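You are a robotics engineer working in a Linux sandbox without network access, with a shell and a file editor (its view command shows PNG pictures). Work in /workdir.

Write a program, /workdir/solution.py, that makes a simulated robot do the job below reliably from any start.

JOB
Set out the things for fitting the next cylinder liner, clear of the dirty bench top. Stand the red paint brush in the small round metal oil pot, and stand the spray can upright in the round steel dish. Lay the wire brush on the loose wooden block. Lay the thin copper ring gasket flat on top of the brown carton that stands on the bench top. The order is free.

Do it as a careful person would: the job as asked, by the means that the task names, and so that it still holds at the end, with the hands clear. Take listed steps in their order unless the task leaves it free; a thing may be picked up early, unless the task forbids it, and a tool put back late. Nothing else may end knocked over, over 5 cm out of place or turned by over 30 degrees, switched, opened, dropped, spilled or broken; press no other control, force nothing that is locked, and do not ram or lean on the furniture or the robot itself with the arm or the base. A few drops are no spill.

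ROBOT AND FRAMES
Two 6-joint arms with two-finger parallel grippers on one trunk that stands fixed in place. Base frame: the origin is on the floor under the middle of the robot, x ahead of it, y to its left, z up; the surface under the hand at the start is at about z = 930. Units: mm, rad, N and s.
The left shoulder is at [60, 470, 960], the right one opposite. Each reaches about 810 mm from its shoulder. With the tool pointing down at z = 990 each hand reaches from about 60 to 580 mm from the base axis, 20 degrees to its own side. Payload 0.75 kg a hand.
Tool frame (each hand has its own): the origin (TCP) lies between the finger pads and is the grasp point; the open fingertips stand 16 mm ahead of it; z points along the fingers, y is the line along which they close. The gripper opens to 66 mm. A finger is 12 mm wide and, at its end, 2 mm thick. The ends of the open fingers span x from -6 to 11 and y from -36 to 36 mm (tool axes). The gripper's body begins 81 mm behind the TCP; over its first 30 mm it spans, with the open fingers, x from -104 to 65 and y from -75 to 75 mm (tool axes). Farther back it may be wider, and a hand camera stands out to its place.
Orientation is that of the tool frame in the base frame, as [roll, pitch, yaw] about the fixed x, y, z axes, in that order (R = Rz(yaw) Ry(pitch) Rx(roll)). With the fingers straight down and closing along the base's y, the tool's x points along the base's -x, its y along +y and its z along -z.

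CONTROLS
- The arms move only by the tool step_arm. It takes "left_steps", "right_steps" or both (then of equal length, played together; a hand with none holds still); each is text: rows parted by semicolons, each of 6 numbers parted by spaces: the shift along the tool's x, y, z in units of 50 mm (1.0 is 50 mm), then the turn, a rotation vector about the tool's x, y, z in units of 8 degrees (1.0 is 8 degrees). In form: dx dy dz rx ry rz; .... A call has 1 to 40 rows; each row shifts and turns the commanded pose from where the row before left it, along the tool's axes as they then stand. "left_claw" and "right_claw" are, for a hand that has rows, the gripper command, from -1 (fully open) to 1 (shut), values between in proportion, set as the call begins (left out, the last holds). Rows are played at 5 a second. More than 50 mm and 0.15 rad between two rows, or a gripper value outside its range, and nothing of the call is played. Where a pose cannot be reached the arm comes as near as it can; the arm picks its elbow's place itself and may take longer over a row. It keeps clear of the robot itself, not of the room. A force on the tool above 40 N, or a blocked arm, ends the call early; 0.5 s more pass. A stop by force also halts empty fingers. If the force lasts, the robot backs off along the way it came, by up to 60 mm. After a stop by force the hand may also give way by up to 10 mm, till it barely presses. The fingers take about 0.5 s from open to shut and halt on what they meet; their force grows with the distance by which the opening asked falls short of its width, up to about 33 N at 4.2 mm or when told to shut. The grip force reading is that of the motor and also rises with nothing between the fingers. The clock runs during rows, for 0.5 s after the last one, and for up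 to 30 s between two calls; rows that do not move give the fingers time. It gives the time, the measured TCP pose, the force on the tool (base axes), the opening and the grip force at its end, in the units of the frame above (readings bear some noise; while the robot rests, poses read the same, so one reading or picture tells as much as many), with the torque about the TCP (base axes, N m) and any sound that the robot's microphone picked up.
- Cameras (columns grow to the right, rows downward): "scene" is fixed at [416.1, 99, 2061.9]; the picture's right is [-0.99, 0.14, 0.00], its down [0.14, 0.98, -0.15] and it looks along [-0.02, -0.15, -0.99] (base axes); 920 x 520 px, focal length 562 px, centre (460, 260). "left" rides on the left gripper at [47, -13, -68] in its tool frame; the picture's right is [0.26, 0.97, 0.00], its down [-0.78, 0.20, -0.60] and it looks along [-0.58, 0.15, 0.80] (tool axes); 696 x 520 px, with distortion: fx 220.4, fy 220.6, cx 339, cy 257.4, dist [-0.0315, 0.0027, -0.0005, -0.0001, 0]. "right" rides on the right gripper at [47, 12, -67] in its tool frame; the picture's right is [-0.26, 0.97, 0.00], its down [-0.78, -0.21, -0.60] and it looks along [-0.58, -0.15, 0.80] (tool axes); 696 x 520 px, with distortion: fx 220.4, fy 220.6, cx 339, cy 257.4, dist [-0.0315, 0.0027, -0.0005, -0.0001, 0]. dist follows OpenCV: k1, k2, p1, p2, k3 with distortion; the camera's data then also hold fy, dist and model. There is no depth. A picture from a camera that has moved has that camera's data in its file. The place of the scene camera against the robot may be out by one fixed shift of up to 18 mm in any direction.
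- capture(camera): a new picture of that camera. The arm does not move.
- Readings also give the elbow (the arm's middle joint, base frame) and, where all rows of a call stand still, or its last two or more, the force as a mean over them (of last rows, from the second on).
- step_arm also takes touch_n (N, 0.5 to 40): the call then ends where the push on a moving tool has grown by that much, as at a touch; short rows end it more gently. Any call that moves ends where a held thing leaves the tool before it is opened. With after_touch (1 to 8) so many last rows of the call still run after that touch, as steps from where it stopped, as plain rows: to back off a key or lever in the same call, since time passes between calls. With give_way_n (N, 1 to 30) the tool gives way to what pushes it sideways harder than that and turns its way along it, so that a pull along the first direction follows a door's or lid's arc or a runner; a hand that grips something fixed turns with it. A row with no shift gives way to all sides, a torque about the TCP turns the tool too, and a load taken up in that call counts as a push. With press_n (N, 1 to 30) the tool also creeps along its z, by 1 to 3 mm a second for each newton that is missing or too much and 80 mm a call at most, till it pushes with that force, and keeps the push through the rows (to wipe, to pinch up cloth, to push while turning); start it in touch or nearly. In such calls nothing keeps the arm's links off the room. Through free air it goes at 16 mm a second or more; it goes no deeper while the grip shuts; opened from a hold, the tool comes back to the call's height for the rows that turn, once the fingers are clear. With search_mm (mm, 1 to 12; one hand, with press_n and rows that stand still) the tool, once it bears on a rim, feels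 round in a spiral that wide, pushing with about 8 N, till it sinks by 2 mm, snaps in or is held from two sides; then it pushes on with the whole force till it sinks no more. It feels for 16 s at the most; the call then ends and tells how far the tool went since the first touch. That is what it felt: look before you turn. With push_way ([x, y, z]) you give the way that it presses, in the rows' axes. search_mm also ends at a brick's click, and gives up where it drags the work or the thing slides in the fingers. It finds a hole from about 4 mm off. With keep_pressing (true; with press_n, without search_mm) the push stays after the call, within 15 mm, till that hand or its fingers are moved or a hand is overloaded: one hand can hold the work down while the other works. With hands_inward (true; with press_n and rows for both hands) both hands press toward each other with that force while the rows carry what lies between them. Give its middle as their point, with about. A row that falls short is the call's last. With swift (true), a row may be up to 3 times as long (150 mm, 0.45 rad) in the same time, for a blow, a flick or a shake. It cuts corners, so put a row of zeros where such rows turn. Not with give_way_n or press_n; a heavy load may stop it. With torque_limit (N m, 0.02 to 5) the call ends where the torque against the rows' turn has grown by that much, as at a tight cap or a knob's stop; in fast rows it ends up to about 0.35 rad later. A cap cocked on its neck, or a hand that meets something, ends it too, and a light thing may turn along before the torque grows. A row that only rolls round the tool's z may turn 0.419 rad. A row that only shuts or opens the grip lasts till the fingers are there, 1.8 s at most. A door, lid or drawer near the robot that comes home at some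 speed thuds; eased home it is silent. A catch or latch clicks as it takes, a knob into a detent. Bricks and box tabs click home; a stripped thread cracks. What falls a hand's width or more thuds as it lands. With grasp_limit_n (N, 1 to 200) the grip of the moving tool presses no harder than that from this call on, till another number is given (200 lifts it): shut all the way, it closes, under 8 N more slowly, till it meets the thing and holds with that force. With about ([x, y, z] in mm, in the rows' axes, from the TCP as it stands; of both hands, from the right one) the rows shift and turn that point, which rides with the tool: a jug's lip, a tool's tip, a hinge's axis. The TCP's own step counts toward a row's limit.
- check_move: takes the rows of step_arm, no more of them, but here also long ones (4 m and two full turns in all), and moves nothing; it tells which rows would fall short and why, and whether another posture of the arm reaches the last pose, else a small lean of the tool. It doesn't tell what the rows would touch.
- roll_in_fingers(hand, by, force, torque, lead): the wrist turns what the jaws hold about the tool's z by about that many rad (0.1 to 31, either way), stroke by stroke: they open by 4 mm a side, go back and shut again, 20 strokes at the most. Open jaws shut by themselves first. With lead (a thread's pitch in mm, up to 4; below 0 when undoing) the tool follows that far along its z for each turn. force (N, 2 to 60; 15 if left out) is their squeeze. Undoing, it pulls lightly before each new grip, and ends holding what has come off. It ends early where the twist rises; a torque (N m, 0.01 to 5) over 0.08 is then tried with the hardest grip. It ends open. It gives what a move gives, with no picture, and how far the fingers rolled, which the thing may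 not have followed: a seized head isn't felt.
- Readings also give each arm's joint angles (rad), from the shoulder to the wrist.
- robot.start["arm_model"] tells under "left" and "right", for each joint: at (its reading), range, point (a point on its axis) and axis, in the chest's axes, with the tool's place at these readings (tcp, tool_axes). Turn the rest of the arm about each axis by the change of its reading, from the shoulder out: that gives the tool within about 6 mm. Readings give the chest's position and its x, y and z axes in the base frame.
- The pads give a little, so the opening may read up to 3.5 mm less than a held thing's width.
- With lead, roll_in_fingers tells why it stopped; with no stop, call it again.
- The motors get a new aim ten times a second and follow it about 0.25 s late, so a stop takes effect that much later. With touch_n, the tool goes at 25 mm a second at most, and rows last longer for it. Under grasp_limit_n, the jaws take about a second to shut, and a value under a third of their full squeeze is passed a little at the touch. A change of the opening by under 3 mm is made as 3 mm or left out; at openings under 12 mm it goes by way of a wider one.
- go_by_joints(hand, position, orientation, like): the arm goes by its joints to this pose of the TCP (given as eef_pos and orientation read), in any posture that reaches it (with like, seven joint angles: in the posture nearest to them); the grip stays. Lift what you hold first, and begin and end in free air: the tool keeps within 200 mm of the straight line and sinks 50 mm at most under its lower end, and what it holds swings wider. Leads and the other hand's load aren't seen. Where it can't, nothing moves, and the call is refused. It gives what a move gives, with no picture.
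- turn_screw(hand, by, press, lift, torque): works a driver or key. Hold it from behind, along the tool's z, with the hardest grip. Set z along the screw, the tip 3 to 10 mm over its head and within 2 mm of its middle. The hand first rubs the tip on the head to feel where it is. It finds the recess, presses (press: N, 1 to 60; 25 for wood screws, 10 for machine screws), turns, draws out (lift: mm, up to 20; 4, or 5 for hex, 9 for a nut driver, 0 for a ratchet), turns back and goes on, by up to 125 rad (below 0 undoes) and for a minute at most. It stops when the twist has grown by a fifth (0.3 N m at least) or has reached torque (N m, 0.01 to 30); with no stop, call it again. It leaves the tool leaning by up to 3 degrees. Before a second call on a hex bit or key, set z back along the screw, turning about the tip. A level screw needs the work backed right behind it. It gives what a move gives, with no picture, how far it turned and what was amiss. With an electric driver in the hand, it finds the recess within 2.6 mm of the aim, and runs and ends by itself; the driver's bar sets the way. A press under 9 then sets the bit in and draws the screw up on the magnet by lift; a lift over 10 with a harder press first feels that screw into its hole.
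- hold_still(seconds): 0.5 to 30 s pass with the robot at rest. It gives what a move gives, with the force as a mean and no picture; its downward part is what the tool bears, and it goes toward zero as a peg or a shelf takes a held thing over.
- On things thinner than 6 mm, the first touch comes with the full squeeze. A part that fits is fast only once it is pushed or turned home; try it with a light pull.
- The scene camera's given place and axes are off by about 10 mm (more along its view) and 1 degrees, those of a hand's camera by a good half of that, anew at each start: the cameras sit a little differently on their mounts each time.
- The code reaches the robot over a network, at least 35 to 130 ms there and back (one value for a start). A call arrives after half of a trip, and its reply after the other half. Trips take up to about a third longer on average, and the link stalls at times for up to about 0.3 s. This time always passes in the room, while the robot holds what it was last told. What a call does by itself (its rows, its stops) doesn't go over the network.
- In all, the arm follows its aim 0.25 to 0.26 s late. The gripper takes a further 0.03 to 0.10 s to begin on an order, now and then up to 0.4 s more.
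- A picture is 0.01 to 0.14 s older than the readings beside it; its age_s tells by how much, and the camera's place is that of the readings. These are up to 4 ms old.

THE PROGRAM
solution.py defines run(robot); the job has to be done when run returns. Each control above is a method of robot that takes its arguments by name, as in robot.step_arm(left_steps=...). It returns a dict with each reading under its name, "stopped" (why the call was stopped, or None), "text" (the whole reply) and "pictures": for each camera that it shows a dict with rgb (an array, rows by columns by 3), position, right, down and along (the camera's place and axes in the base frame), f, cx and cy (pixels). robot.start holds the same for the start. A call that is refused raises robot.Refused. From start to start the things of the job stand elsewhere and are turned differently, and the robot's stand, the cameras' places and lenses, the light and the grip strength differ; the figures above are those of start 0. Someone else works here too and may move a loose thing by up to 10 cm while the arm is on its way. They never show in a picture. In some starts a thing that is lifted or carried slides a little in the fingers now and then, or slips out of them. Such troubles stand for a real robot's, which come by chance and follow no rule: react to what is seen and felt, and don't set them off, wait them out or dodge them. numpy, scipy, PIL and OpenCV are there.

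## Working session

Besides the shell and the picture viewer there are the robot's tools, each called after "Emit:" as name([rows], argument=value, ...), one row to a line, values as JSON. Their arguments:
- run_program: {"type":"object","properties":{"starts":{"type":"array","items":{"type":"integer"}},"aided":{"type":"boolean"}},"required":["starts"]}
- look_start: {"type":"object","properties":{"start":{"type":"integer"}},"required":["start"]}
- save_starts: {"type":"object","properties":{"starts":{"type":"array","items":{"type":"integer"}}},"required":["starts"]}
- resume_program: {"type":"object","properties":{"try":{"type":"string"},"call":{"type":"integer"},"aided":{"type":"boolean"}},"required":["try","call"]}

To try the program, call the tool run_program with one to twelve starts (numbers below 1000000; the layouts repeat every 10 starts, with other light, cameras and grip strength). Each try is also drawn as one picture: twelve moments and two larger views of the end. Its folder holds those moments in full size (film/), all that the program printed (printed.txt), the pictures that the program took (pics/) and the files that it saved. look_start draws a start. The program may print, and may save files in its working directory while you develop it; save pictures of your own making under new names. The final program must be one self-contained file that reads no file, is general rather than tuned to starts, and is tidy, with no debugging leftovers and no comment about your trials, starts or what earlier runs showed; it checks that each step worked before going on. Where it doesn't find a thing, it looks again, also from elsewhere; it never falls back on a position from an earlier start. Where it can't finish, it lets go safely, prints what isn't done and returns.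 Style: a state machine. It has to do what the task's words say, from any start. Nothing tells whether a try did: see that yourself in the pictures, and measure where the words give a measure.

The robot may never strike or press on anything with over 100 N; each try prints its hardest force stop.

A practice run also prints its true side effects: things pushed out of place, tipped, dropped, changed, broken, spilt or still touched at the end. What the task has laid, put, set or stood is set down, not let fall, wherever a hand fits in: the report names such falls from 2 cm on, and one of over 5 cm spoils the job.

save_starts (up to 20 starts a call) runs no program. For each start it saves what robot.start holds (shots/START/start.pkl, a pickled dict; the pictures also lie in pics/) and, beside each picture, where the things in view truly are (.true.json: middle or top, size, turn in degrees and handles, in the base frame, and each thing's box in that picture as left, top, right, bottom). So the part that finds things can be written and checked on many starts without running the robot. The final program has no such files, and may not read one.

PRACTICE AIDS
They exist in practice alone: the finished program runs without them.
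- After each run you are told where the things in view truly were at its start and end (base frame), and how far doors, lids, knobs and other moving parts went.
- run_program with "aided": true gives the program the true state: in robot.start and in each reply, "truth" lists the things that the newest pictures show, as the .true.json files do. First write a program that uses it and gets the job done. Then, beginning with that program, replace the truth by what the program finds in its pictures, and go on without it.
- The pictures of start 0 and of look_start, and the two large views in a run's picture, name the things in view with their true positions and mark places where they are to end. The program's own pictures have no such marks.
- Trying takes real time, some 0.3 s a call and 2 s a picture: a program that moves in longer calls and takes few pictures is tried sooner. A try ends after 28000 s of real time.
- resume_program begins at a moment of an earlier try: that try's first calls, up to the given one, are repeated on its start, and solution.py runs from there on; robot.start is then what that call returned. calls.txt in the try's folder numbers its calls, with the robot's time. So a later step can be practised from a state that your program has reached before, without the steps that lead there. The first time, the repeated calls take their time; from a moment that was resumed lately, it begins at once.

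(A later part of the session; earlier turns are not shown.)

```bash
cd /workdir && ls -la src dev && wc -l src/*.py && cat src/00*.py src/10_geometry.py src/20_arm.py
```

```text
dev:
total 21116
drwxr-xr-x 2 agent agent    4096 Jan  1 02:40 .
drwxr-xr-x 9 agent agent    4096 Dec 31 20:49 ..
-rw-r--r-- 1 agent agent       0 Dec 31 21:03 SNAP
-rw-r--r-- 1 agent agent    1298 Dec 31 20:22 an1.py
-rw-r--r-- 1 agent agent    3029 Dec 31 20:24 an2.py
-rw-r--r-- 1 agent agent    1099 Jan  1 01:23 c1.py
-rw-r--r-- 1 agent agent    1294 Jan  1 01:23 c2.py
-rw-r--r-- 1 agent agent  367784 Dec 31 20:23 cal18.pkl
-rw-r--r-- 1 agent agent  369948 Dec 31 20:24 cal28.pkl
-rw-r--r-- 1 agent agent  377272 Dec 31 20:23 cal8.pkl
-rw-r--r-- 1 agent agent    1388 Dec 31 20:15 cam0.py
-rw-r--r-- 1 agent agent    1243 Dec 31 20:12 e1.py
-rw-r--r-- 1 agent agent    1505 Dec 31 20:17 e2.py
-rw-r--r-- 1 agent agent    1424 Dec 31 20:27 e3.py
-rw-r--r-- 1 agent agent    2677 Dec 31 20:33 e4.py
-rw-r--r-- 1 agent agent    2434 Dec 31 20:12 explib.py
-rw-r--r-- 1 agent agent    1511 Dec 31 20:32 fr.py
-rw-r--r-- 1 agent agent    1858 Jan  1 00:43 fr2.py
-rw-r--r-- 1 agent agent    2668 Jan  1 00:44 fr3.py
-rw-r--r-- 1 agent agent    1946 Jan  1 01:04 fr4.py
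-rw-r--r-- 1 agent agent 1496469 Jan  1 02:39 h.png
-rw-r--r-- 1 agent agent 1788405 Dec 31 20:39 h1.png
-rw-r--r-- 1 agent agent    1486 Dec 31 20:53 harness.py
-rw-r--r-- 1 agent agent     476 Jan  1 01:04 jl.py
-rw-r--r-- 1 agent agent    2128 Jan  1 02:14 k1.py
-rw-r--r-- 1 agent agent    2075 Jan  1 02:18 k2.py
-rw-r--r-- 1 agent agent    1154 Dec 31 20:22 kin0.py
-rw-r--r-- 1 agent agent     368 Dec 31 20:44 lay.py
-rw-r--r-- 1 agent agent     796 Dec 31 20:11 list.py
-rw-r--r-- 1 agent agent 4688189 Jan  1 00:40 m0.png
-rw-r--r-- 1 agent agent 4713211 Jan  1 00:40 m1.png
-rw-r--r-- 1 agent agent 4639166 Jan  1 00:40 m2.png
-rwxr-xr-x 1 agent agent     241 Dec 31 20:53 mk.sh
-rw-r--r-- 1 agent agent     825 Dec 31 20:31 mont.py
-rw-r--r-- 1 agent agent    3435 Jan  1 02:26 off.py
-rw-r--r-- 1 agent agent    2062 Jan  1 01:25 p1.py
-rw-r--r-- 1 agent agent     770 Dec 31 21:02 pics.py
-rw-r--r-- 1 agent agent    1810 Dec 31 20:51 plan0.py
-rw-r--r-- 1 agent agent    3494 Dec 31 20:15 reg0.py
-rw-r--r-- 1 agent agent    2354 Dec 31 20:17 reg1.py
-rw-r--r-- 1 agent agent      31 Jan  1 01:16 resume.json
-rw-r--r-- 1 agent agent   82663 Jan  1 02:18 rows_010_start1.pkl
-rw-r--r-- 1 agent agent   97369 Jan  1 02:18 rows_010_start2.pkl
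-rw-r--r-- 1 agent agent   97369 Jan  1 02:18 rows_010_start5.pkl
-rw-r--r-- 1 agent agent  109110 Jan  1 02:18 rows_010_start7.pkl
-rw-r--r-- 1 agent agent    1492 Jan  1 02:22 s1.py
-rw-r--r-- 1 agent agent    1076 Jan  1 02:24 s2.py
-rw-r--r-- 1 agent agent    1424 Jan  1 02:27 s3.py
-rw-r--r-- 1 agent agent     672 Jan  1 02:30 s4.py
-rw-r--r-- 1 agent agent     782 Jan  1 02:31 s5.py
-rw-r--r-- 1 agent agent    2266 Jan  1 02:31 s6.py
-rw-r--r-- 1 agent agent    1975 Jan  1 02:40 s7.py
-rw-r--r-- 1 agent agent     474 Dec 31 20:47 shape.py
-rw-r--r-- 1 agent agent    3010 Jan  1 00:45 trace.py
-rw-r--r-- 1 agent agent   60068 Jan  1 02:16 true_010_start1.pkl
-rw-r--r-- 1 agent agent   70728 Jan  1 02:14 true_010_start2.pkl
-rw-r--r-- 1 agent agent   70728 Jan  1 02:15 true_010_start5.pkl
-rw-r--r-- 1 agent agent   79225 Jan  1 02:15 true_010_start7.pkl
-rw-r--r-- 1 agent agent    1727 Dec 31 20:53 truthsight.py
-rw-r--r-- 1 agent agent    1116 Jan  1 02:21 v1.py
-rw-r--r-- 1 agent agent     626 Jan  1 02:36 v2.py
-rw-r--r-- 1 agent agent    1393 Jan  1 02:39 v3.py
-rw-r--r-- 1 agent agent     820 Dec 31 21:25 x1.py
-rw-r--r-- 1 agent agent    1550 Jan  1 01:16 x2.py
-rw-r--r-- 1 agent agent    2524 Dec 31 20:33 xcommon.py
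-rw-r--r-- 1 agent agent 2283009 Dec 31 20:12 z.png

src:
total 96
drwxr-xr-x 2 agent agent  4096 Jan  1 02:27 .
drwxr-xr-x 9 agent agent  4096 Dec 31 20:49 ..
-rw-r--r-- 1 agent agent  6928 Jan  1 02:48 10_geometry.py
-rw-r--r-- 1 agent agent 10859 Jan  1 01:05 20_arm.py
-rw-r--r-- 1 agent agent  8747 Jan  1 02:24 30_calibration.py
-rw-r--r-- 1 agent agent  7595 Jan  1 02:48 40_world.py
-rw-r--r-- 1 agent agent 10922 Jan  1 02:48 45_looks.py
-rw-r--r-- 1 agent agent 11672 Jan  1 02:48 50_sight.py
-rw-r--r-- 1 agent agent 13823 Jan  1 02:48 60_errands.py
-rw-r--r-- 1 agent agent  7218 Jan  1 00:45 80_machine.py
  191 src/10_geometry.py
  210 src/20_arm.py
  157 src/30_calibration.py
  155 src/40_world.py
  194 src/45_looks.py
  210 src/50_sight.py
  299 src/60_errands.py
  180 src/80_machine.py
 1596 total
import collections
import copy
import enum
import functools
import itertools
from dataclasses import dataclass
from typing import NamedTuple

import cv2
import numpy as np
from scipy.optimize import least_squares
from scipy.spatial.transform import Rotation

BENCH = 930.0
UP = np.array([0.0, 0.0, 1.0])
AMPLE = 30.0


# --------------------------------------------------------------------------
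# Geometry: poses are 4 x 4 matrices, lengths mm, angles rad
# --------------------------------------------------------------------------

def shift(x=0.0, y=0.0, z=0.0):
    pose = np.eye(4)
    pose[:3, 3] = x, y, z
    return pose


def turn(axis, angle):
    """A turn about the x, y or z axis (0, 1, 2), or one for each of an array of angles."""
    a, b = (axis + 1) % 3, (axis + 2) % 3
    pose = np.zeros(np.shape(angle) + (4, 4))
    pose[..., axis, axis] = pose[..., 3, 3] = 1
    pose[..., a, a] = pose[..., b, b] = np.cos(angle)
    pose[..., b, a] = np.sin(angle)
    pose[..., a, b] = -pose[..., b, a]
    return pose


turn_x, turn_y, turn_z = (functools.partial(turn, axis) for axis in range(3))


def from_vector(vector):
    """The pose of a shift and a rotation vector (six numbers), or one for each row of such."""
    pose = np.zeros(np.shape(vector)[:-1] + (4, 4))
    pose[..., :3, :3] = Rotation.from_rotvec(vector[..., 3:]).as_matrix()
    pose[..., :3, 3], pose[..., 3, 3] = vector[..., :3], 1
    return pose


def to_vector(pose):
    return np.r_[pose[:3, 3], Rotation.from_matrix(pose[:3, :3]).as_rotvec()]


def inverse(pose):
    result = np.eye(4)
    result[:3, :3] = pose[:3, :3].T
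    result[:3, 3] = -pose[:3, :3].T @ pose[:3, 3]
    return result


def apply(poses, points):
    """Rows of points as moved by a pose, or by each of an array of poses."""
    return np.asarray(points, float) @ np.swapaxes(poses[..., :3, :3], -1, -2) + poses[..., None, :3, 3]


def between(start, end, parts):
    """The poses that lie these parts of the way along the straight line."""
    return start @ from_vector(np.outer(parts, to_vector(inverse(start) @ end)))


def apart(first, second, lever=250.0):
    """How far two poses differ, a turn counting by the arc of a lever."""
    step = to_vector(inverse(first) @ second)
    return max(np.linalg.norm(step[:3]), lever * np.linalg.norm(step[3:]))


def unit(vectors):
    return vectors / (np.linalg.norm(vectors, axis=-1, keepdims=True) + 1e-9)


def bearing(vector):
    return np.arctan2(vector[1], vector[0])


def tool_pose(position, heading, tilt=0.0, roll=0.0):
    """Fingers down, leant by tilt toward the heading, then rolled about themselves."""
    return shift(*position) @ turn_z(heading) @ turn_y(np.pi - tilt) @ turn_z(roll)


def on_plane(points, height):
    points = np.asarray(points, float)
    return np.concatenate([points, np.full(points.shape[:-1] + (1,), height)], -1)


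def wrap(angle, period=2 * np.pi):
    return (angle + period / 2) % period - period / 2


class View:
    """A picture and the camera that took it."""

    def __init__(self, picture):
        self.rgb = np.asarray(picture["rgb"], np.uint8)
        left, _, right = np.linalg.svd(np.c_[picture["right"], picture["down"], picture["along"]])
        self.pose = shift(*picture["position"])
        self.pose[:3, :3] = left @ right
        self.focal = np.array([picture["f"], picture.get("fy", picture["f"])], float)
        self.centre = np.array([picture["cx"], picture["cy"]], float)
        self.distortion = np.array(picture.get("dist", np.zeros(5)), float)

    @property
    def position(self):
        return self.pose[:3, 3]

    def at(self, pose):
        view = copy.copy(self)
        view.pose = pose
        return view

    def project(self, points):
        """Pixels of points; those behind the camera or far aside land outside the picture."""
        local = (np.asarray(points, float) - self.position) @ self.pose[:3, :3]
        depth = np.maximum(local[..., 2], 1e-3)
        x, y = local[..., 0] / depth, local[..., 1] / depth
        k1, k2, p1, p2, k3 = self.distortion
        square = np.minimum(x * x + y * y, 8.0)
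        radial = 1 + square * (k1 + square * (k2 + square * k3))
        u = x * radial + 2 * p1 * np.clip(x * y, -8, 8) + p2 * (square + 2 * np.minimum(x * x, 8))
        v = y * radial + 2 * p2 * np.clip(x * y, -8, 8) + p1 * (square + 2 * np.minimum(y * y, 8))
        return np.clip(np.stack([u, v], -1), -20, 20) * self.focal + self.centre

    def holds(self, pixels, margin=2):
        rows, columns = self.rgb.shape[:2]
        return ((pixels[..., 0] >= margin) & (pixels[..., 0] <= columns - 1 - margin)
                & (pixels[..., 1] >= margin) & (pixels[..., 1] <= rows - 1 - margin))

    def rays(self, pixels):
        flat = (np.asarray(pixels, float) - self.centre) / self.focal
        if self.distortion.any():
            flat = cv2.undistortPointsIter(flat.reshape(-1, 1, 2), np.eye(3), self.distortion,
                                           None, None, (3, 30, 1e-8)).reshape(flat.shape)
        return on_plane(flat, 1.0) @ self.pose[:3, :3].T

    def hit(self, pixels, height):
        """Where the rays of these pixels meet a level plane."""
        rays = self.rays(pixels)
        return self.position + rays * ((height - self.position[2]) / rays[..., 2:])


class Grid:
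    """A level raster over a part of the bench; rows run along y, columns along x."""

    def __init__(self, low, high, cell):
        self.low, self.cell = np.array(low, float), cell
        self.points = np.stack(np.meshgrid(np.arange(low[0], high[0], cell),
                                           np.arange(low[1], high[1], cell)), -1)

    def place(self, column, row):
        return self.low + self.cell * np.stack([column, row], -1)

    def pixels(self, view, height):
        return view.project(on_plane(self.points, height)).astype(np.float32)


def sample(image, pixels, interpolation=cv2.INTER_LINEAR):
    """The image's values at a two-dimensional array of pixels."""
    pixels = pixels.astype(np.float32)
    return cv2.remap(image, pixels[..., 0], pixels[..., 1], interpolation,
                     borderMode=cv2.BORDER_REPLICATE)


def nearest(image, pixels, *channels):
    """The image's values at the nearest pixels."""
    columns, rows = (np.clip(pixels[..., axis] + 0.5, 0, image.shape[1 - axis] - 1).astype(int) for axis in (0, 1))
    return image[(rows, columns) + channels]


def ramp(values, low, high):
    return np.clip((values - low) / (high - low), 0, 1)


def eased(steps):
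    """Parts of a way, up to 1, that start and end slowly."""
    speeds = np.r_[0.3, 0.7, np.ones(max(int(np.ceil(steps)) - 2, 0)), 0.7, 0.3]
    return np.cumsum(speeds) / speeds.sum()


def vertex(before, peak, after):
    """Where a parabola through three values peaks, from the middle one."""
    return float(np.clip((before - after) / (2 * (before - 2 * peak + after) - 1e-9), -1, 1))


# --------------------------------------------------------------------------
# The arms
# --------------------------------------------------------------------------

class Setback(Exception):
    """A step did not work out; the state machine decides what comes next."""


def finger_points(opening):
    """Points on the outlines of both fingers, in the tool frame."""
    sections = [(16, -1, 9, 2), (4, -4, 13, 6), (-10, -7, 17, 11), (-25, -11, 22, 17),
                (-40, -16, 27, 24), (-55, -18, 32, 30), (-70, -18, 26, 34)]
    return np.array([(x, side * (opening / 2 + y), z) for side in (1, -1) for z, low, high, thick in sections
                     for x in (low, (low + high) / 2, high) for y in (0, thick)], float)


class Arm:
    """One arm's kinematics and moves. Joints and poses are the true ones, not the read ones."""

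    JOINTS = [0, 1, 3, 4, 5, 6]
    MARGIN = np.array([0.15, 0.10, 0.42, 0.15, 0.07, 0.15])
    # In degrees: a fixed part, one for each metre of the hand's lever, and one for each N m of a load.
    SAG = np.array([[0, 0.43, -0.4, 0, 0, 0], [0, 3.65, 0, 3.6, 3.75, 0], [0, 0.33, 0.36, 2.6, 1.3, 0]])
    FRICTION = np.array([[0.16, -0.11, 0.36, 0.06, 0.17, 0.18], [0, 2.58, 0, 2.2, 0, 0]])
    OPEN = 66.0
    HAND_BALLS = np.array([(x, y, -98, 22) for x in (-20, 8) for y in (-55, -27, 0, 27, 55)]
                          + [(55, -13, -80, 16), (55, 13, -80, 16), (-88, 0, -113, 34), (-55, 0, -122, 24),
                             (-8, 0, -120, 36), (5, 0, -155, 42), (0, 0, -200, 45)], float)
    FOREARM_BALLS = np.array([(0, 0, z, 58 if z < 100 else 44) for z in range(-30, 300, 40)], float)
    UPPER_ARM_BALLS = np.array([(0, 0, z, 55) for z in range(100, 300, 45)], float)

    def __init__(self, robot, side):
        self.robot, self.side = robot, side
        model = robot.start["arm_model"][side]
        points = np.array(model["point"])
        self.outward = np.sign(points[1, 1])
        mirror = np.sign(model["axis"][0][2])
        self.signs = np.array([mirror, 1, 1, mirror, 1, mirror])
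        self.shoulder = points[1] + np.round(robot.start["chest position"])
        upper = points[3] - points[1]
        self.upper = np.linalg.norm(upper)
        self.fore = np.linalg.norm(points[5] - points[3])
        self.hand = np.linalg.norm(model["tcp"] - points[5])
        ahead = turn_z(mirror * model["at"][0])[:3, 0]
        self.crank = np.arctan2(upper @ ahead, upper[2]) - model["at"][1]
        limits = np.array(model["range"])[self.JOINTS]
        self.lowest, self.highest = limits[:, 0] + self.MARGIN, limits[:, 1] - self.MARGIN
        self.lowest[4] = 0.2
        self.offsets, self.mount = np.zeros(6), np.zeros(6)
        self.reading, self.burden = robot.start, 0.0
        self.lens = inverse(self.read_pose()) @ View(robot.start["pictures"][side]).pose
        self.start_afresh()

    def start_afresh(self):
        """Count the next rows from the measured pose."""
        self.aim, self.synchronised = self.read_pose(), False
        self.goal = self.origin = self.joints
        self.trend, self.trims = np.zeros(6), np.zeros((2, 6))

    def links(self, joints):
        """The frames of the upper arm, the forearm and the tool, for a set of joints or a path."""
        swing, lean, bend, twist, pitch, roll = np.asarray(joints).T
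        upper = shift(*self.shoulder) @ turn_z(swing) @ turn_y(lean + self.crank)
        fore = upper @ shift(z=self.upper) @ turn_y(bend - self.crank)
        wrist = fore @ shift(z=self.fore) @ turn_z(twist) @ turn_y(pitch)
        return upper, fore, wrist @ turn_z(roll) @ shift(z=self.hand)

    def forward(self, joints):
        return self.links(joints)[2]

    def solve(self, poses):
        """The joints of a pose or of several, with the elbow up and the wrist bent forward."""
        x, y, z = (poses[..., :3, 3] - self.hand * poses[..., :3, 2] - self.shoulder).T
        cosine = (x * x + y * y + z * z - self.upper ** 2 - self.fore ** 2) / (2 * self.upper * self.fore)
        swing, bend = np.arctan2(y, x), np.arccos(np.clip(cosine, -1, 1))
        lean = (np.arctan2(np.hypot(x, y), z)
                - np.arctan2(self.fore * np.sin(bend), self.upper + self.fore * np.cos(bend)))
        rest = turn_y(-lean - bend) @ turn_z(-swing) @ poses
        return np.stack([swing, lean - self.crank, bend + self.crank,
                         np.arctan2(rest[..., 1, 2], rest[..., 0, 2]),
                         np.arccos(np.clip(rest[..., 2, 2], -1, 1)),
                         np.arctan2(rest[..., 2, 1], -rest[..., 2, 0])], -1)

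    def slack(self, path):
        """How near the joints come to their limits or to the wrist's dead point."""
        read = path - self.offsets
        return min((read - self.lowest).min(), (self.highest - read).min())

    def balls(self, path):
        """The centres along a path, and the radii, of balls that enclose the arm behind its fingers."""
        parts = self.UPPER_ARM_BALLS, self.FOREARM_BALLS, self.HAND_BALLS
        centres = [apply(frames, part[:, :3]) for frames, part in zip(self.links(path), parts)]
        return np.concatenate(centres, -2), np.concatenate(parts)[:, 3]

    def line(self, start, *poses):
        """The path of joints on which the tool goes straight from pose to pose."""
        path = [start[None]]
        for origin, pose in zip((self.forward(start),) + poses, poses):
            parts = np.linspace(0, 1, int(apart(origin, pose) / 8) + 2)[1:]
            path.append(self.solve(between(origin, pose, parts)))
        return np.concatenate(path)

    @staticmethod
    def swing(*stops):
        """The path on which all joints turn evenly from stop to stop."""
        legs = [np.linspace(a, b, int(np.abs(b - a).max() / 0.03) + 2)[1:] for a, b in zip(stops, stops[1:])]
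        return np.concatenate([stops[0][None]] + legs)

    def drawn_in(self, swing):
        """The joints that hold the hand high and near the shoulder."""
        pose = shift(*self.shoulder) @ turn_z(swing) @ tool_pose((240, 0, 275), 0, 0.25)
        return self.solve(pose)

    def read(self, name):
        return self.reading[f"{self.side}_{name}"]

    def read_pose(self):
        pose = shift(*self.read("eef_pos"))
        pose[:3, :3] = Rotation.from_euler("xyz", self.read("orientation")).as_matrix()
        return pose

    def read_joints(self):
        coarse = np.array(self.read("joint angles"))[self.JOINTS] * self.signs
        fine = self.solve(self.read_pose())
        return fine if np.abs(fine - coarse).max() < 0.01 else coarse

    @property
    def joints(self):
        return self.read_joints() + self.offsets

    @property
    def pose(self):
        return self.forward(self.joints)

    @property
    def opening(self):
        return self.read("grip_width")

    def camera_pose(self, read_joints, offsets, mount):
        return self.forward(read_joints + offsets) @ from_vector(mount) @ self.lens

    def lead(self, joints):
        """How far the motors must be sent beyond these joints against friction and weight."""
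        heights = self.forward(joints + 0.001 * np.eye(7, 6))[:, 2] @ [0, 0, -100, 1]
        levers = heights[:6] - heights[6]
        sag = self.SAG[0] + (self.SAG[1] + self.burden * self.SAG[2]) * levers
        friction = self.FRICTION[0] + self.FRICTION[1] * np.abs(levers)
        learnt = (self.trims[0] * (1 - self.trend) + self.trims[1] * (1 + self.trend)) / 2
        return np.radians(sag + friction * self.trend) + learnt

    def play(self, stops, opening=None, **options):
        """Play one row for each set of joints; a call that ends early is a setback."""
        if opening is not None:
            options[f"{self.side}_claw"] = float(1 - 2 * np.clip(opening / self.OPEN, 0, 1))
        aims = [self.aim]
        for joints in stops:
            self.trend = np.clip(self.trend + np.clip((joints - self.goal) / 0.001, -0.8, 0.8), -1, 1)
            self.goal = joints
            end = self.forward(joints + self.lead(joints) - self.offsets)
            aims.extend(between(aims[-1], end, np.linspace(0, 1, int(apart(aims[-1], end, 320) / 45) + 2)[1:]))
        steps = [to_vector(inverse(a) @ b) for a, b in zip(aims, aims[1:])]
        rows = [" ".join(f"{v:.5f}" for v in np.r_[step[:3] / 50, np.degrees(step[3:]) / 8]) for step in steps]
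        for first in range(0, len(rows), 40):
            options[f"{self.side}_steps"] = "; ".join(rows[first:first + 40])
            self.reading = self.robot.step_arm(**options)
            short = any(key.startswith(f"{self.side} hand out of reach") for key in self.reading)
            if short or self.reading.get("stopped"):
                self.start_afresh()
                raise Setback(self.reading.get("stopped") or f"the {self.side} arm fell short")
        self.aim = aims[-1]

    def synchronise(self):
        """In free air, make the robot's commanded pose the one from which the rows are counted."""
        angles = Rotation.from_matrix(self.aim[:3, :3]).as_euler("xyz")
        self.reading = self.robot.go_by_joints(hand=self.side, position=self.aim[:3, 3].tolist(),
                                               orientation=angles.tolist(), like=self.read("joint angles"))
        self.synchronised = True

    def follow(self, path, pace, **options):
        """Go along a path at about pace mm a row, starting and ending slowly."""
        tools = self.forward(path)
        strides = np.max([np.linalg.norm(np.diff(tools[:, :3, 3], axis=0), axis=1),
                          180 * np.linalg.norm(np.diff(tools[:, :3, :3], axis=0), axis=(1, 2)),
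                          200 * np.abs(np.diff(path, axis=0)).max(1)], 0)
        way = np.r_[0, np.cumsum(strides + 1e-6)]
        parts = np.r_[eased(way[-1] / pace), 1.0]
        stops = np.stack([np.interp(parts * way[-1], way, joint) for joint in path.T], -1)
        self.goal = self.origin = self.joints
        self.play(stops + np.outer(1 - parts, self.origin - path[0]), **options)

    def rest(self, rows=1, **options):
        self.play([self.goal] * rows, **options)

    def learn(self):
        """After a move through free air, note what each joint lacks in the way that it was turning."""
        error, moved = self.goal - self.joints, self.joints - self.origin
        telling = (error * self.trend > 0) | (moved * self.trend > 0.002)
        ways = np.array([self.trend < -0.9, self.trend > 0.9])
        self.trims = np.clip(self.trims + 0.8 * error * telling * ways, -0.02, 0.02)

    def settle(self, tolerance=1.5, tries=4):
        """Creep on to the goal where friction has left the joints off it."""
        self.learn()
        for _ in range(tries):
            if apart(self.pose, self.forward(self.goal), 85) < tolerance:
                break
            self.follow(np.array([self.goal, self.goal]), 3.0)
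            self.learn()cat: 'src/00*.py': No such file or directory
```

```bash
cd /workdir && cat src/30_calibration.py src/40_world.py
```

```text
# --------------------------------------------------------------------------
# Calibration: the specks of the bench top tie the hand cameras to the scene camera
# --------------------------------------------------------------------------

class Calibration:
    """Estimates the scene camera's pose and each arm's joint offsets and camera mount."""

    SCENE_SPREAD = np.array([12, 12, 15, 0.02, 0.02, 0.02])
    ARM_SPREAD = np.array([0.02, 0.015, 0.015, 0.03, 0.03, 0.04, 6, 6, 6, 0.008, 0.008, 0.008])
    WIDE, NARROW = np.array([25, 25, 15, 0.06, 0.06, 0.06]), np.array([5, 5, 5, 0.015, 0.015, 0.015])

    def __init__(self, robot, arms):
        self.arms, self.given = arms, View(robot.start["pictures"]["scene"]).pose
        self.spread = np.r_[self.SCENE_SPREAD, np.tile(self.ARM_SPREAD, len(arms))]
        self.values = np.zeros(len(self.spread))
        self.sightings = []
        self.grid = Grid((120, -800), (960, 800), 1.5)
        self.chart_view = self.chart = None

    def scene_pose(self, values=None):
        values = self.values if values is None else values
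        return self.given @ from_vector(values[:6])

    def draw_chart(self, view):
        """Take a scene picture as the chart of the bench's specks."""
        self.chart_view = view.at(self.scene_pose())
        self.chart = self.specks(self.chart_view, 0.6)[0]

    def specks(self, view, blur):
        """The bench's fine dark marks as seen from above, and where they can be made out."""
        pixels = self.grid.pixels(view, BENCH)
        grey = np.log(view.rgb.astype(np.float32).mean(2) + 8)
        down, across = np.gradient(pixels, axis=0), np.gradient(pixels, axis=1)
        area = np.abs(down[..., 0] * across[..., 1] - down[..., 1] * across[..., 0])
        detail = area / (np.sqrt((down ** 2).sum(-1) + (across ** 2).sum(-1)) + 1e-6)
        near = np.clip((np.sqrt(area) - 1.5) / 2, 0, 1)
        flat = ((1 - near) * sample(grey, pixels, cv2.INTER_CUBIC)
                + near * sample(cv2.GaussianBlur(grey, (0, 0), 1.5), pixels))
        flat = cv2.GaussianBlur(flat, (0, 0), blur)
        ground = cv2.medianBlur(np.clip((flat - 2) * 70, 0, 255).astype(np.uint8), 9) / np.float32(70) + 2
        slope = np.hypot(cv2.Sobel(ground, -1, 1, 0), cv2.Sobel(ground, -1, 0, 1)) / 8
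        unfit = (slope > 0.05) | (ground < np.log(34)) | ~view.holds(pixels, 3) | (detail < 0.2)
        fit = cv2.dilate(unfit.astype(np.uint8), np.ones((7, 7), np.uint8)) == 0
        marks = np.clip(flat - cv2.GaussianBlur(ground, (0, 0), 0.7), -0.15, 0.05)
        return (marks * fit).astype(np.float32), fit

    def match(self, view, half, reach, stride):
        """For patches of a hand picture: their place on the bench, that on the chart, and a score."""
        marks, fit = self.specks(view, 1.0)
        size, border = 2 * half + 1, reach + half
        chart = cv2.copyMakeBorder(self.chart, border, border, border, border, cv2.BORDER_CONSTANT)
        energy = cv2.boxFilter(chart * chart, -1, (size, size), normalize=False) + 5e-5 * size * size
        cover = cv2.boxFilter(fit.astype(np.float32), -1, (size, size))
        span = np.arange(-half, half + 1)
        found = []
        for row, column in itertools.product(range(half, marks.shape[0] - half, stride),
                                             range(half, marks.shape[1] - half, stride)):
            if cover[row, column] < 0.6:
                continue
            patch = marks[row - half:row + half + 1, column - half:column + half + 1]
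            patch = patch - patch.mean()
            weight = patch * patch + 1e-12
            window = np.s_[row:row + 2 * border + 1, column:column + 2 * border + 1]
            score = cv2.matchTemplate(chart[window], patch, cv2.TM_CCORR)
            score /= np.sqrt(energy[window][half:-half, half:-half] * weight.sum())
            _, best, _, (x, y) = cv2.minMaxLoc(score)
            if best > 0.33 and 0 < x < 2 * reach and 0 < y < 2 * reach:
                here = self.grid.place(column + weight.sum(0) @ span / weight.sum(),
                                       row + weight.sum(1) @ span / weight.sum())
                move = np.array([x + vertex(*score[y, x - 1:x + 2]), y + vertex(*score[y - 1:y + 2, x])])
                found.append(np.r_[here, here + (move - reach) * self.grid.cell, best])
        return np.array(found).reshape(-1, 5)

    @staticmethod
    def agreeing(view, found, spread, tolerance):
        """The matches that one small move of the camera explains."""
        rays = on_plane(found[:, :2], BENCH) - view.position
        moves = np.concatenate([np.tile(np.eye(3), (len(rays), 1, 1)),
                                np.stack([np.cross(axis, rays) for axis in np.eye(3)], -1)], -1)
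        moves = (moves[:, :2] - rays[:, :2, None] / rays[:, 2:, None] * moves[:, 2:]) * spread
        slant = np.linalg.norm(rays, axis=1) / -rays[:, 2]
        allowed = tolerance * np.maximum(1, slant / 1.6) ** 1.5
        moves, gaps = moves / allowed[:, None, None], (found[:, 2:4] - found[:, :2]) / allowed[:, None]
        odds = found[:, 4] ** 4
        picks = np.random.default_rng(0).choice(len(found), (1500, 3), p=odds / odds.sum())
        a, b = 3 * moves[picks].reshape(-1, 6, 6), 3 * gaps[picks].reshape(-1, 6, 1)
        trials = np.linalg.solve(a.transpose(0, 2, 1) @ a + np.eye(6), a.transpose(0, 2, 1) @ b)[..., 0]
        misses = ((np.einsum("mij,nj->nmi", moves, trials) - gaps) ** 2).sum(-1)
        support = np.clip(1 - misses, 0, 1) @ found[:, 4] - 0.1 * (trials ** 2).sum(1)
        return found[misses[support.argmax()] < 1]

    def register(self, view, rough):
        """Pixels of a hand picture and the scene pixels of the same specks, or None."""
        spread = self.WIDE if rough else self.NARROW
        passes = [(20, 60 if rough else 20, 12, 5.0), (16, 8, 10, 2.5), (12, 4, 10, 1.5)]
        start = view.pose
        for half, reach, stride, tolerance in passes:
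            found = self.match(view, half, reach, stride)
            if len(found) >= 12:
                found = self.agreeing(view, found, spread, tolerance)
            if len(found) < 12:
                return None
            pixels, places = view.project(on_plane(found[:, :2], BENCH)), on_plane(found[:, 2:4], BENCH)
            noise = self.noise(view, places)

            def misfit(x):
                return np.r_[((view.at(start @ from_vector(x * spread)).project(places) - pixels) / noise).ravel(), x]

            guess = to_vector(inverse(start) @ view.pose) / spread
            view = view.at(start @ from_vector(least_squares(misfit, guess, loss="soft_l1").x * spread))
        if len(found) < 30 or np.median(found[:, 4]) < 0.5:
            return None
        chosen = np.linspace(0, len(found) - 1, 30).astype(int)
        return pixels[chosen], self.chart_view.project(places[chosen]), noise[chosen]

    @staticmethod
    def noise(view, places):
        """The expected error of a match in pixels."""
        return np.hypot(0.7, 0.7 * view.focal[0] / np.linalg.norm(places - view.position, axis=1))[:, None]

    def count(self, arm):
        return sum(sighting[0] is arm for sighting in self.sightings)

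    def add(self, arm, view):
        """Use a picture that the resting arm has just taken; tells whether it was of use."""
        pairs = self.register(view, self.count(arm) < 2)
        if pairs is None:
            return False
        self.sightings.append((arm, arm.read_joints(), view) + pairs)
        self.adjust()
        return True

    def adjust(self):
        def misfit(scaled):
            values = scaled * self.spread
            scene = self.chart_view.at(self.scene_pose(values))
            rows = [scaled]
            for arm, joints, view, pixels, scene_pixels, noise in self.sightings:
                own = values[6:].reshape(-1, 12)[self.arms.index(arm)]
                seen = view.at(arm.camera_pose(joints, own[:6], own[6:])).project(scene.hit(scene_pixels, BENCH))
                rows.append(((seen - pixels) / (2 * noise)).ravel())
            return np.concatenate(rows)

        def softened(squares):
            """Pixel misses count less as they grow; the priors stay quadratic."""
            root = np.sqrt(1 + squares)
            loss = np.stack([2 * (root - 1), 1 / root, -0.5 / root ** 3])
            priors = len(self.spread)
            loss[:, :priors] = squares[:priors], np.ones(priors), np.zeros(priors)
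            return loss

        self.values = least_squares(misfit, self.values / self.spread, loss=softened, ftol=1e-4).x * self.spread
        for arm, own in zip(self.arms, self.values[6:].reshape(-1, 12)):
            arm.offsets, arm.mount = own[:6], own[6:]
        self.draw_chart(self.chart_view)


# --------------------------------------------------------------------------
# The things and the room they leave
# --------------------------------------------------------------------------

class Solid(NamedTuple):
    """An upright box with rounded corners in a thing's frame; a cylinder is all corner."""

    middle: float
    half_length: float
    half_width: float
    corner: float
    bottom: float
    top: float

    def distance(self, points):
        x = np.abs(points[..., 0] - self.middle) - self.half_length + self.corner
        y = np.abs(points[..., 1]) - self.half_width + self.corner
        side = np.hypot(np.maximum(x, 0), np.maximum(y, 0)) + np.minimum(np.maximum(x, y), 0) - self.corner
        end = np.maximum(self.bottom - points[..., 2], points[..., 2] - self.top)
        return np.hypot(np.maximum(side, 0), np.maximum(end, 0)) + np.minimum(np.maximum(side, end), 0)

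    def hull(self):
        """Points round the solid's bottom and top."""
        if self.corner:
            flat = circle(self.corner, max(8, int(self.corner / 3)))
        else:
            flat = [(x, y) for x in np.linspace(-self.half_length, self.half_length, int(self.half_length / 8))
                    for y in (-self.half_width, self.half_width)]
        return np.array([(self.middle + x, y, z) for x, y in flat for z in (self.bottom, self.top)])


def circle(radius, count):
    angles = np.linspace(0, 2 * np.pi, count, endpoint=False)
    return radius * np.stack([np.cos(angles), np.sin(angles)], -1)


def cylinder(radius, bottom, top):
    return Solid(0, radius, radius, radius, bottom, top)


class Thing:
    """Its frame lies in the middle of its underside, with x along it, from a handle to a head."""

    def __init__(self, name, *solids):
        self.name, self.solids = name, solids
        self.hull = np.concatenate([solid.hull() for solid in solids])
        self.height = self.hull[:, 2].max()

    def moved(self, first, second):
        """How far the outline at one pose reaches out of the thing at another."""
        local = apply(inverse(first) @ second, self.hull)
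        return np.min([solid.distance(local) for solid in self.solids], 0).max()

    def lowest(self, poses):
        return apply(poses, self.hull)[..., 2].min(-1)


PAINT_BRUSH = Thing("paint brush", Solid(-44, 44, 12, 0, 0, 13), Solid(44, 44, 20.5, 0, 0, 13))
POT = Thing("oil pot", cylinder(44, 0, 60))
CAN = Thing("spray can", cylinder(32.5, 0, 155), cylinder(19, 155, 200), cylinder(24, 200, 214))
DISH = Thing("steel dish", cylinder(75, 0, 42))
WIRE_BRUSH = Thing("wire brush", Solid(-70, 63, 11.5, 0, 26, 40), Solid(63, 70, 15, 0, 0, 40))
BLOCK = Thing("wooden block", Solid(0, 117.5, 25, 0, 0, 40))
RING = Thing("copper ring", cylinder(96, 0, 2))
CARTON = Thing("carton", Solid(0, 95, 95, 0, 0, 70))
THINGS = [CARTON, BLOCK, POT, DISH, CAN, WIRE_BRUSH, RING, PAINT_BRUSH]
FLOORS = {POT: 4.0, DISH: 14.0, BLOCK: 40.0, CARTON: 70.0}
SUPPORTS = {CAN: {DISH}, WIRE_BRUSH: {BLOCK}, RING: {CARTON}, PAINT_BRUSH: {CARTON}}
BRUSH_FOOT = shift(-88, 0, -6.5)


def in_pot(world, side, offset, lean):
    """A frame on the pot's floor, offset to one side; its x points down, and what stands on it leans to that side."""
    floor = shift(*world.poses[POT][:3, 3] + FLOORS[POT] * UP)
    return floor @ turn_z(side) @ shift(offset) @ turn_y(np.pi / 2 + lean)


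class World:
    """Where the things and the bench's front edge were last seen."""

    def __init__(self):
        self.poses = {}
        self.edge, self.clutter = -np.inf, None

    def support(self, thing, places):
        """The height on which a thing would rest with its middle over these places."""
        heights = np.full(len(places), BENCH)
        for other in self.poses.keys() & SUPPORTS.get(thing, ()):
            local = apply(inverse(self.poses[other]), on_plane(places, BENCH + 1))
            heights[other.solids[0].distance(local) < 0] = BENCH + FLOORS[other]
        return heights

    def distance(self, points, skip=()):
        """How far the points are from the bench and the things, less those to skip."""
        ahead, above = self.edge - points[..., 0], points[..., 2] - BENCH
        gaps = np.hypot(np.maximum(ahead, 0), np.maximum(above, 0)) + np.minimum(np.maximum(ahead, above), 0)
        if BENCH in skip:
            gaps = np.full_like(gaps, np.inf)
        for thing, pose in self.poses.items():
            if thing not in skip:
                local = (points - pose[:3, 3]) @ pose[:3, :3]
                for solid in thing.solids:
                    gaps = np.minimum(gaps, solid.distance(local))
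        return gaps

    def crowding(self, centres, radii):
        """For each ball on a path, from 0 to 1, how far it gets into sight lines that end on unknown things."""
        view, gaps = self.clutter
        scale = np.linalg.norm(centres - view.position, axis=-1) / view.focal[0]
        room = nearest(gaps, view.project(centres)) * scale - radii
        return (ramp(room, 20, -20) * ramp(centres[..., 2] - radii - BENCH, 240, 170)).max(0)

    def strain(self, arm, path, opening, near=(), load=None, margin=0.0):
        """What a path costs for its nearness to things and joint limits; infinite where it is blocked.

        The fingers and the load, a thing with its pose in the tool frame, may touch what is near."""
        path = np.atleast_2d(path)
        slack = arm.slack(path)
        if slack < 0 or np.abs(np.diff(path, axis=0)).max(initial=0) > 0.2:
            return np.inf
        carried = (load[0],) if load else ()
        centres, radii = arm.balls(path)
        points = np.r_[finger_points(opening), apply(load[1], load[0].hull)] if load else finger_points(opening)
        points = apply(arm.forward(path), points)
        rooms = np.array([200 * slack, (self.distance(centres, carried) - radii).min() - margin,
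                          self.distance(points, near + carried).min() - margin])
        if rooms.min() < 0:
            return np.inf
        crowding = 2 * self.crowding(centres, radii).sum() + 8 * self.crowding(points, 0).mean()
        return 10 * (np.clip(1 - rooms / AMPLE, 0, 1) ** 2).sum() + crowding

    def route(self, arm, start, end, opening, load=None, margin=0.0):
        """The cost and the path of a swing from joints to joints, arched as high as need be."""
        lean, best = np.array([0, -0.15, 0, 0, 0, 0]), (np.inf, None)
        for first, last in sorted(itertools.product(range(5), repeat=2), key=sum):
            arch = 0.3 * (first + last)
            if arch >= best[0]:
                break
            path = arm.swing(start, start + first * lean, end + last * lean, end)
            cost = arch + self.strain(arm, path, opening, load=load, margin=margin)
            if cost < best[0]:
                best = cost, path
        return best

    def reach(self, arm, end, opening, margin=0.0):
        """The cost and the path of an empty hand's way to some joints; it swings far only while drawn in."""
        start = arm.goal
        if abs(end[0] - start[0]) < 0.9 and apart(arm.forward(start), arm.forward(end), 0) < 350:
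            return self.route(arm, start, end, opening, margin=margin)
        stops = [arm.drawn_in(np.clip(joints[0] * arm.outward, -1.2, 1.2) * arm.outward) for joints in (start, end)]
        (first, out), (last, back) = (self.route(arm, *pair, opening, margin=margin)
                                      for pair in ((start, stops[0]), (stops[1], end)))
        return (first + last, np.r_[out, arm.swing(*stops), back]) if first + last < np.inf else (np.inf, None)
```

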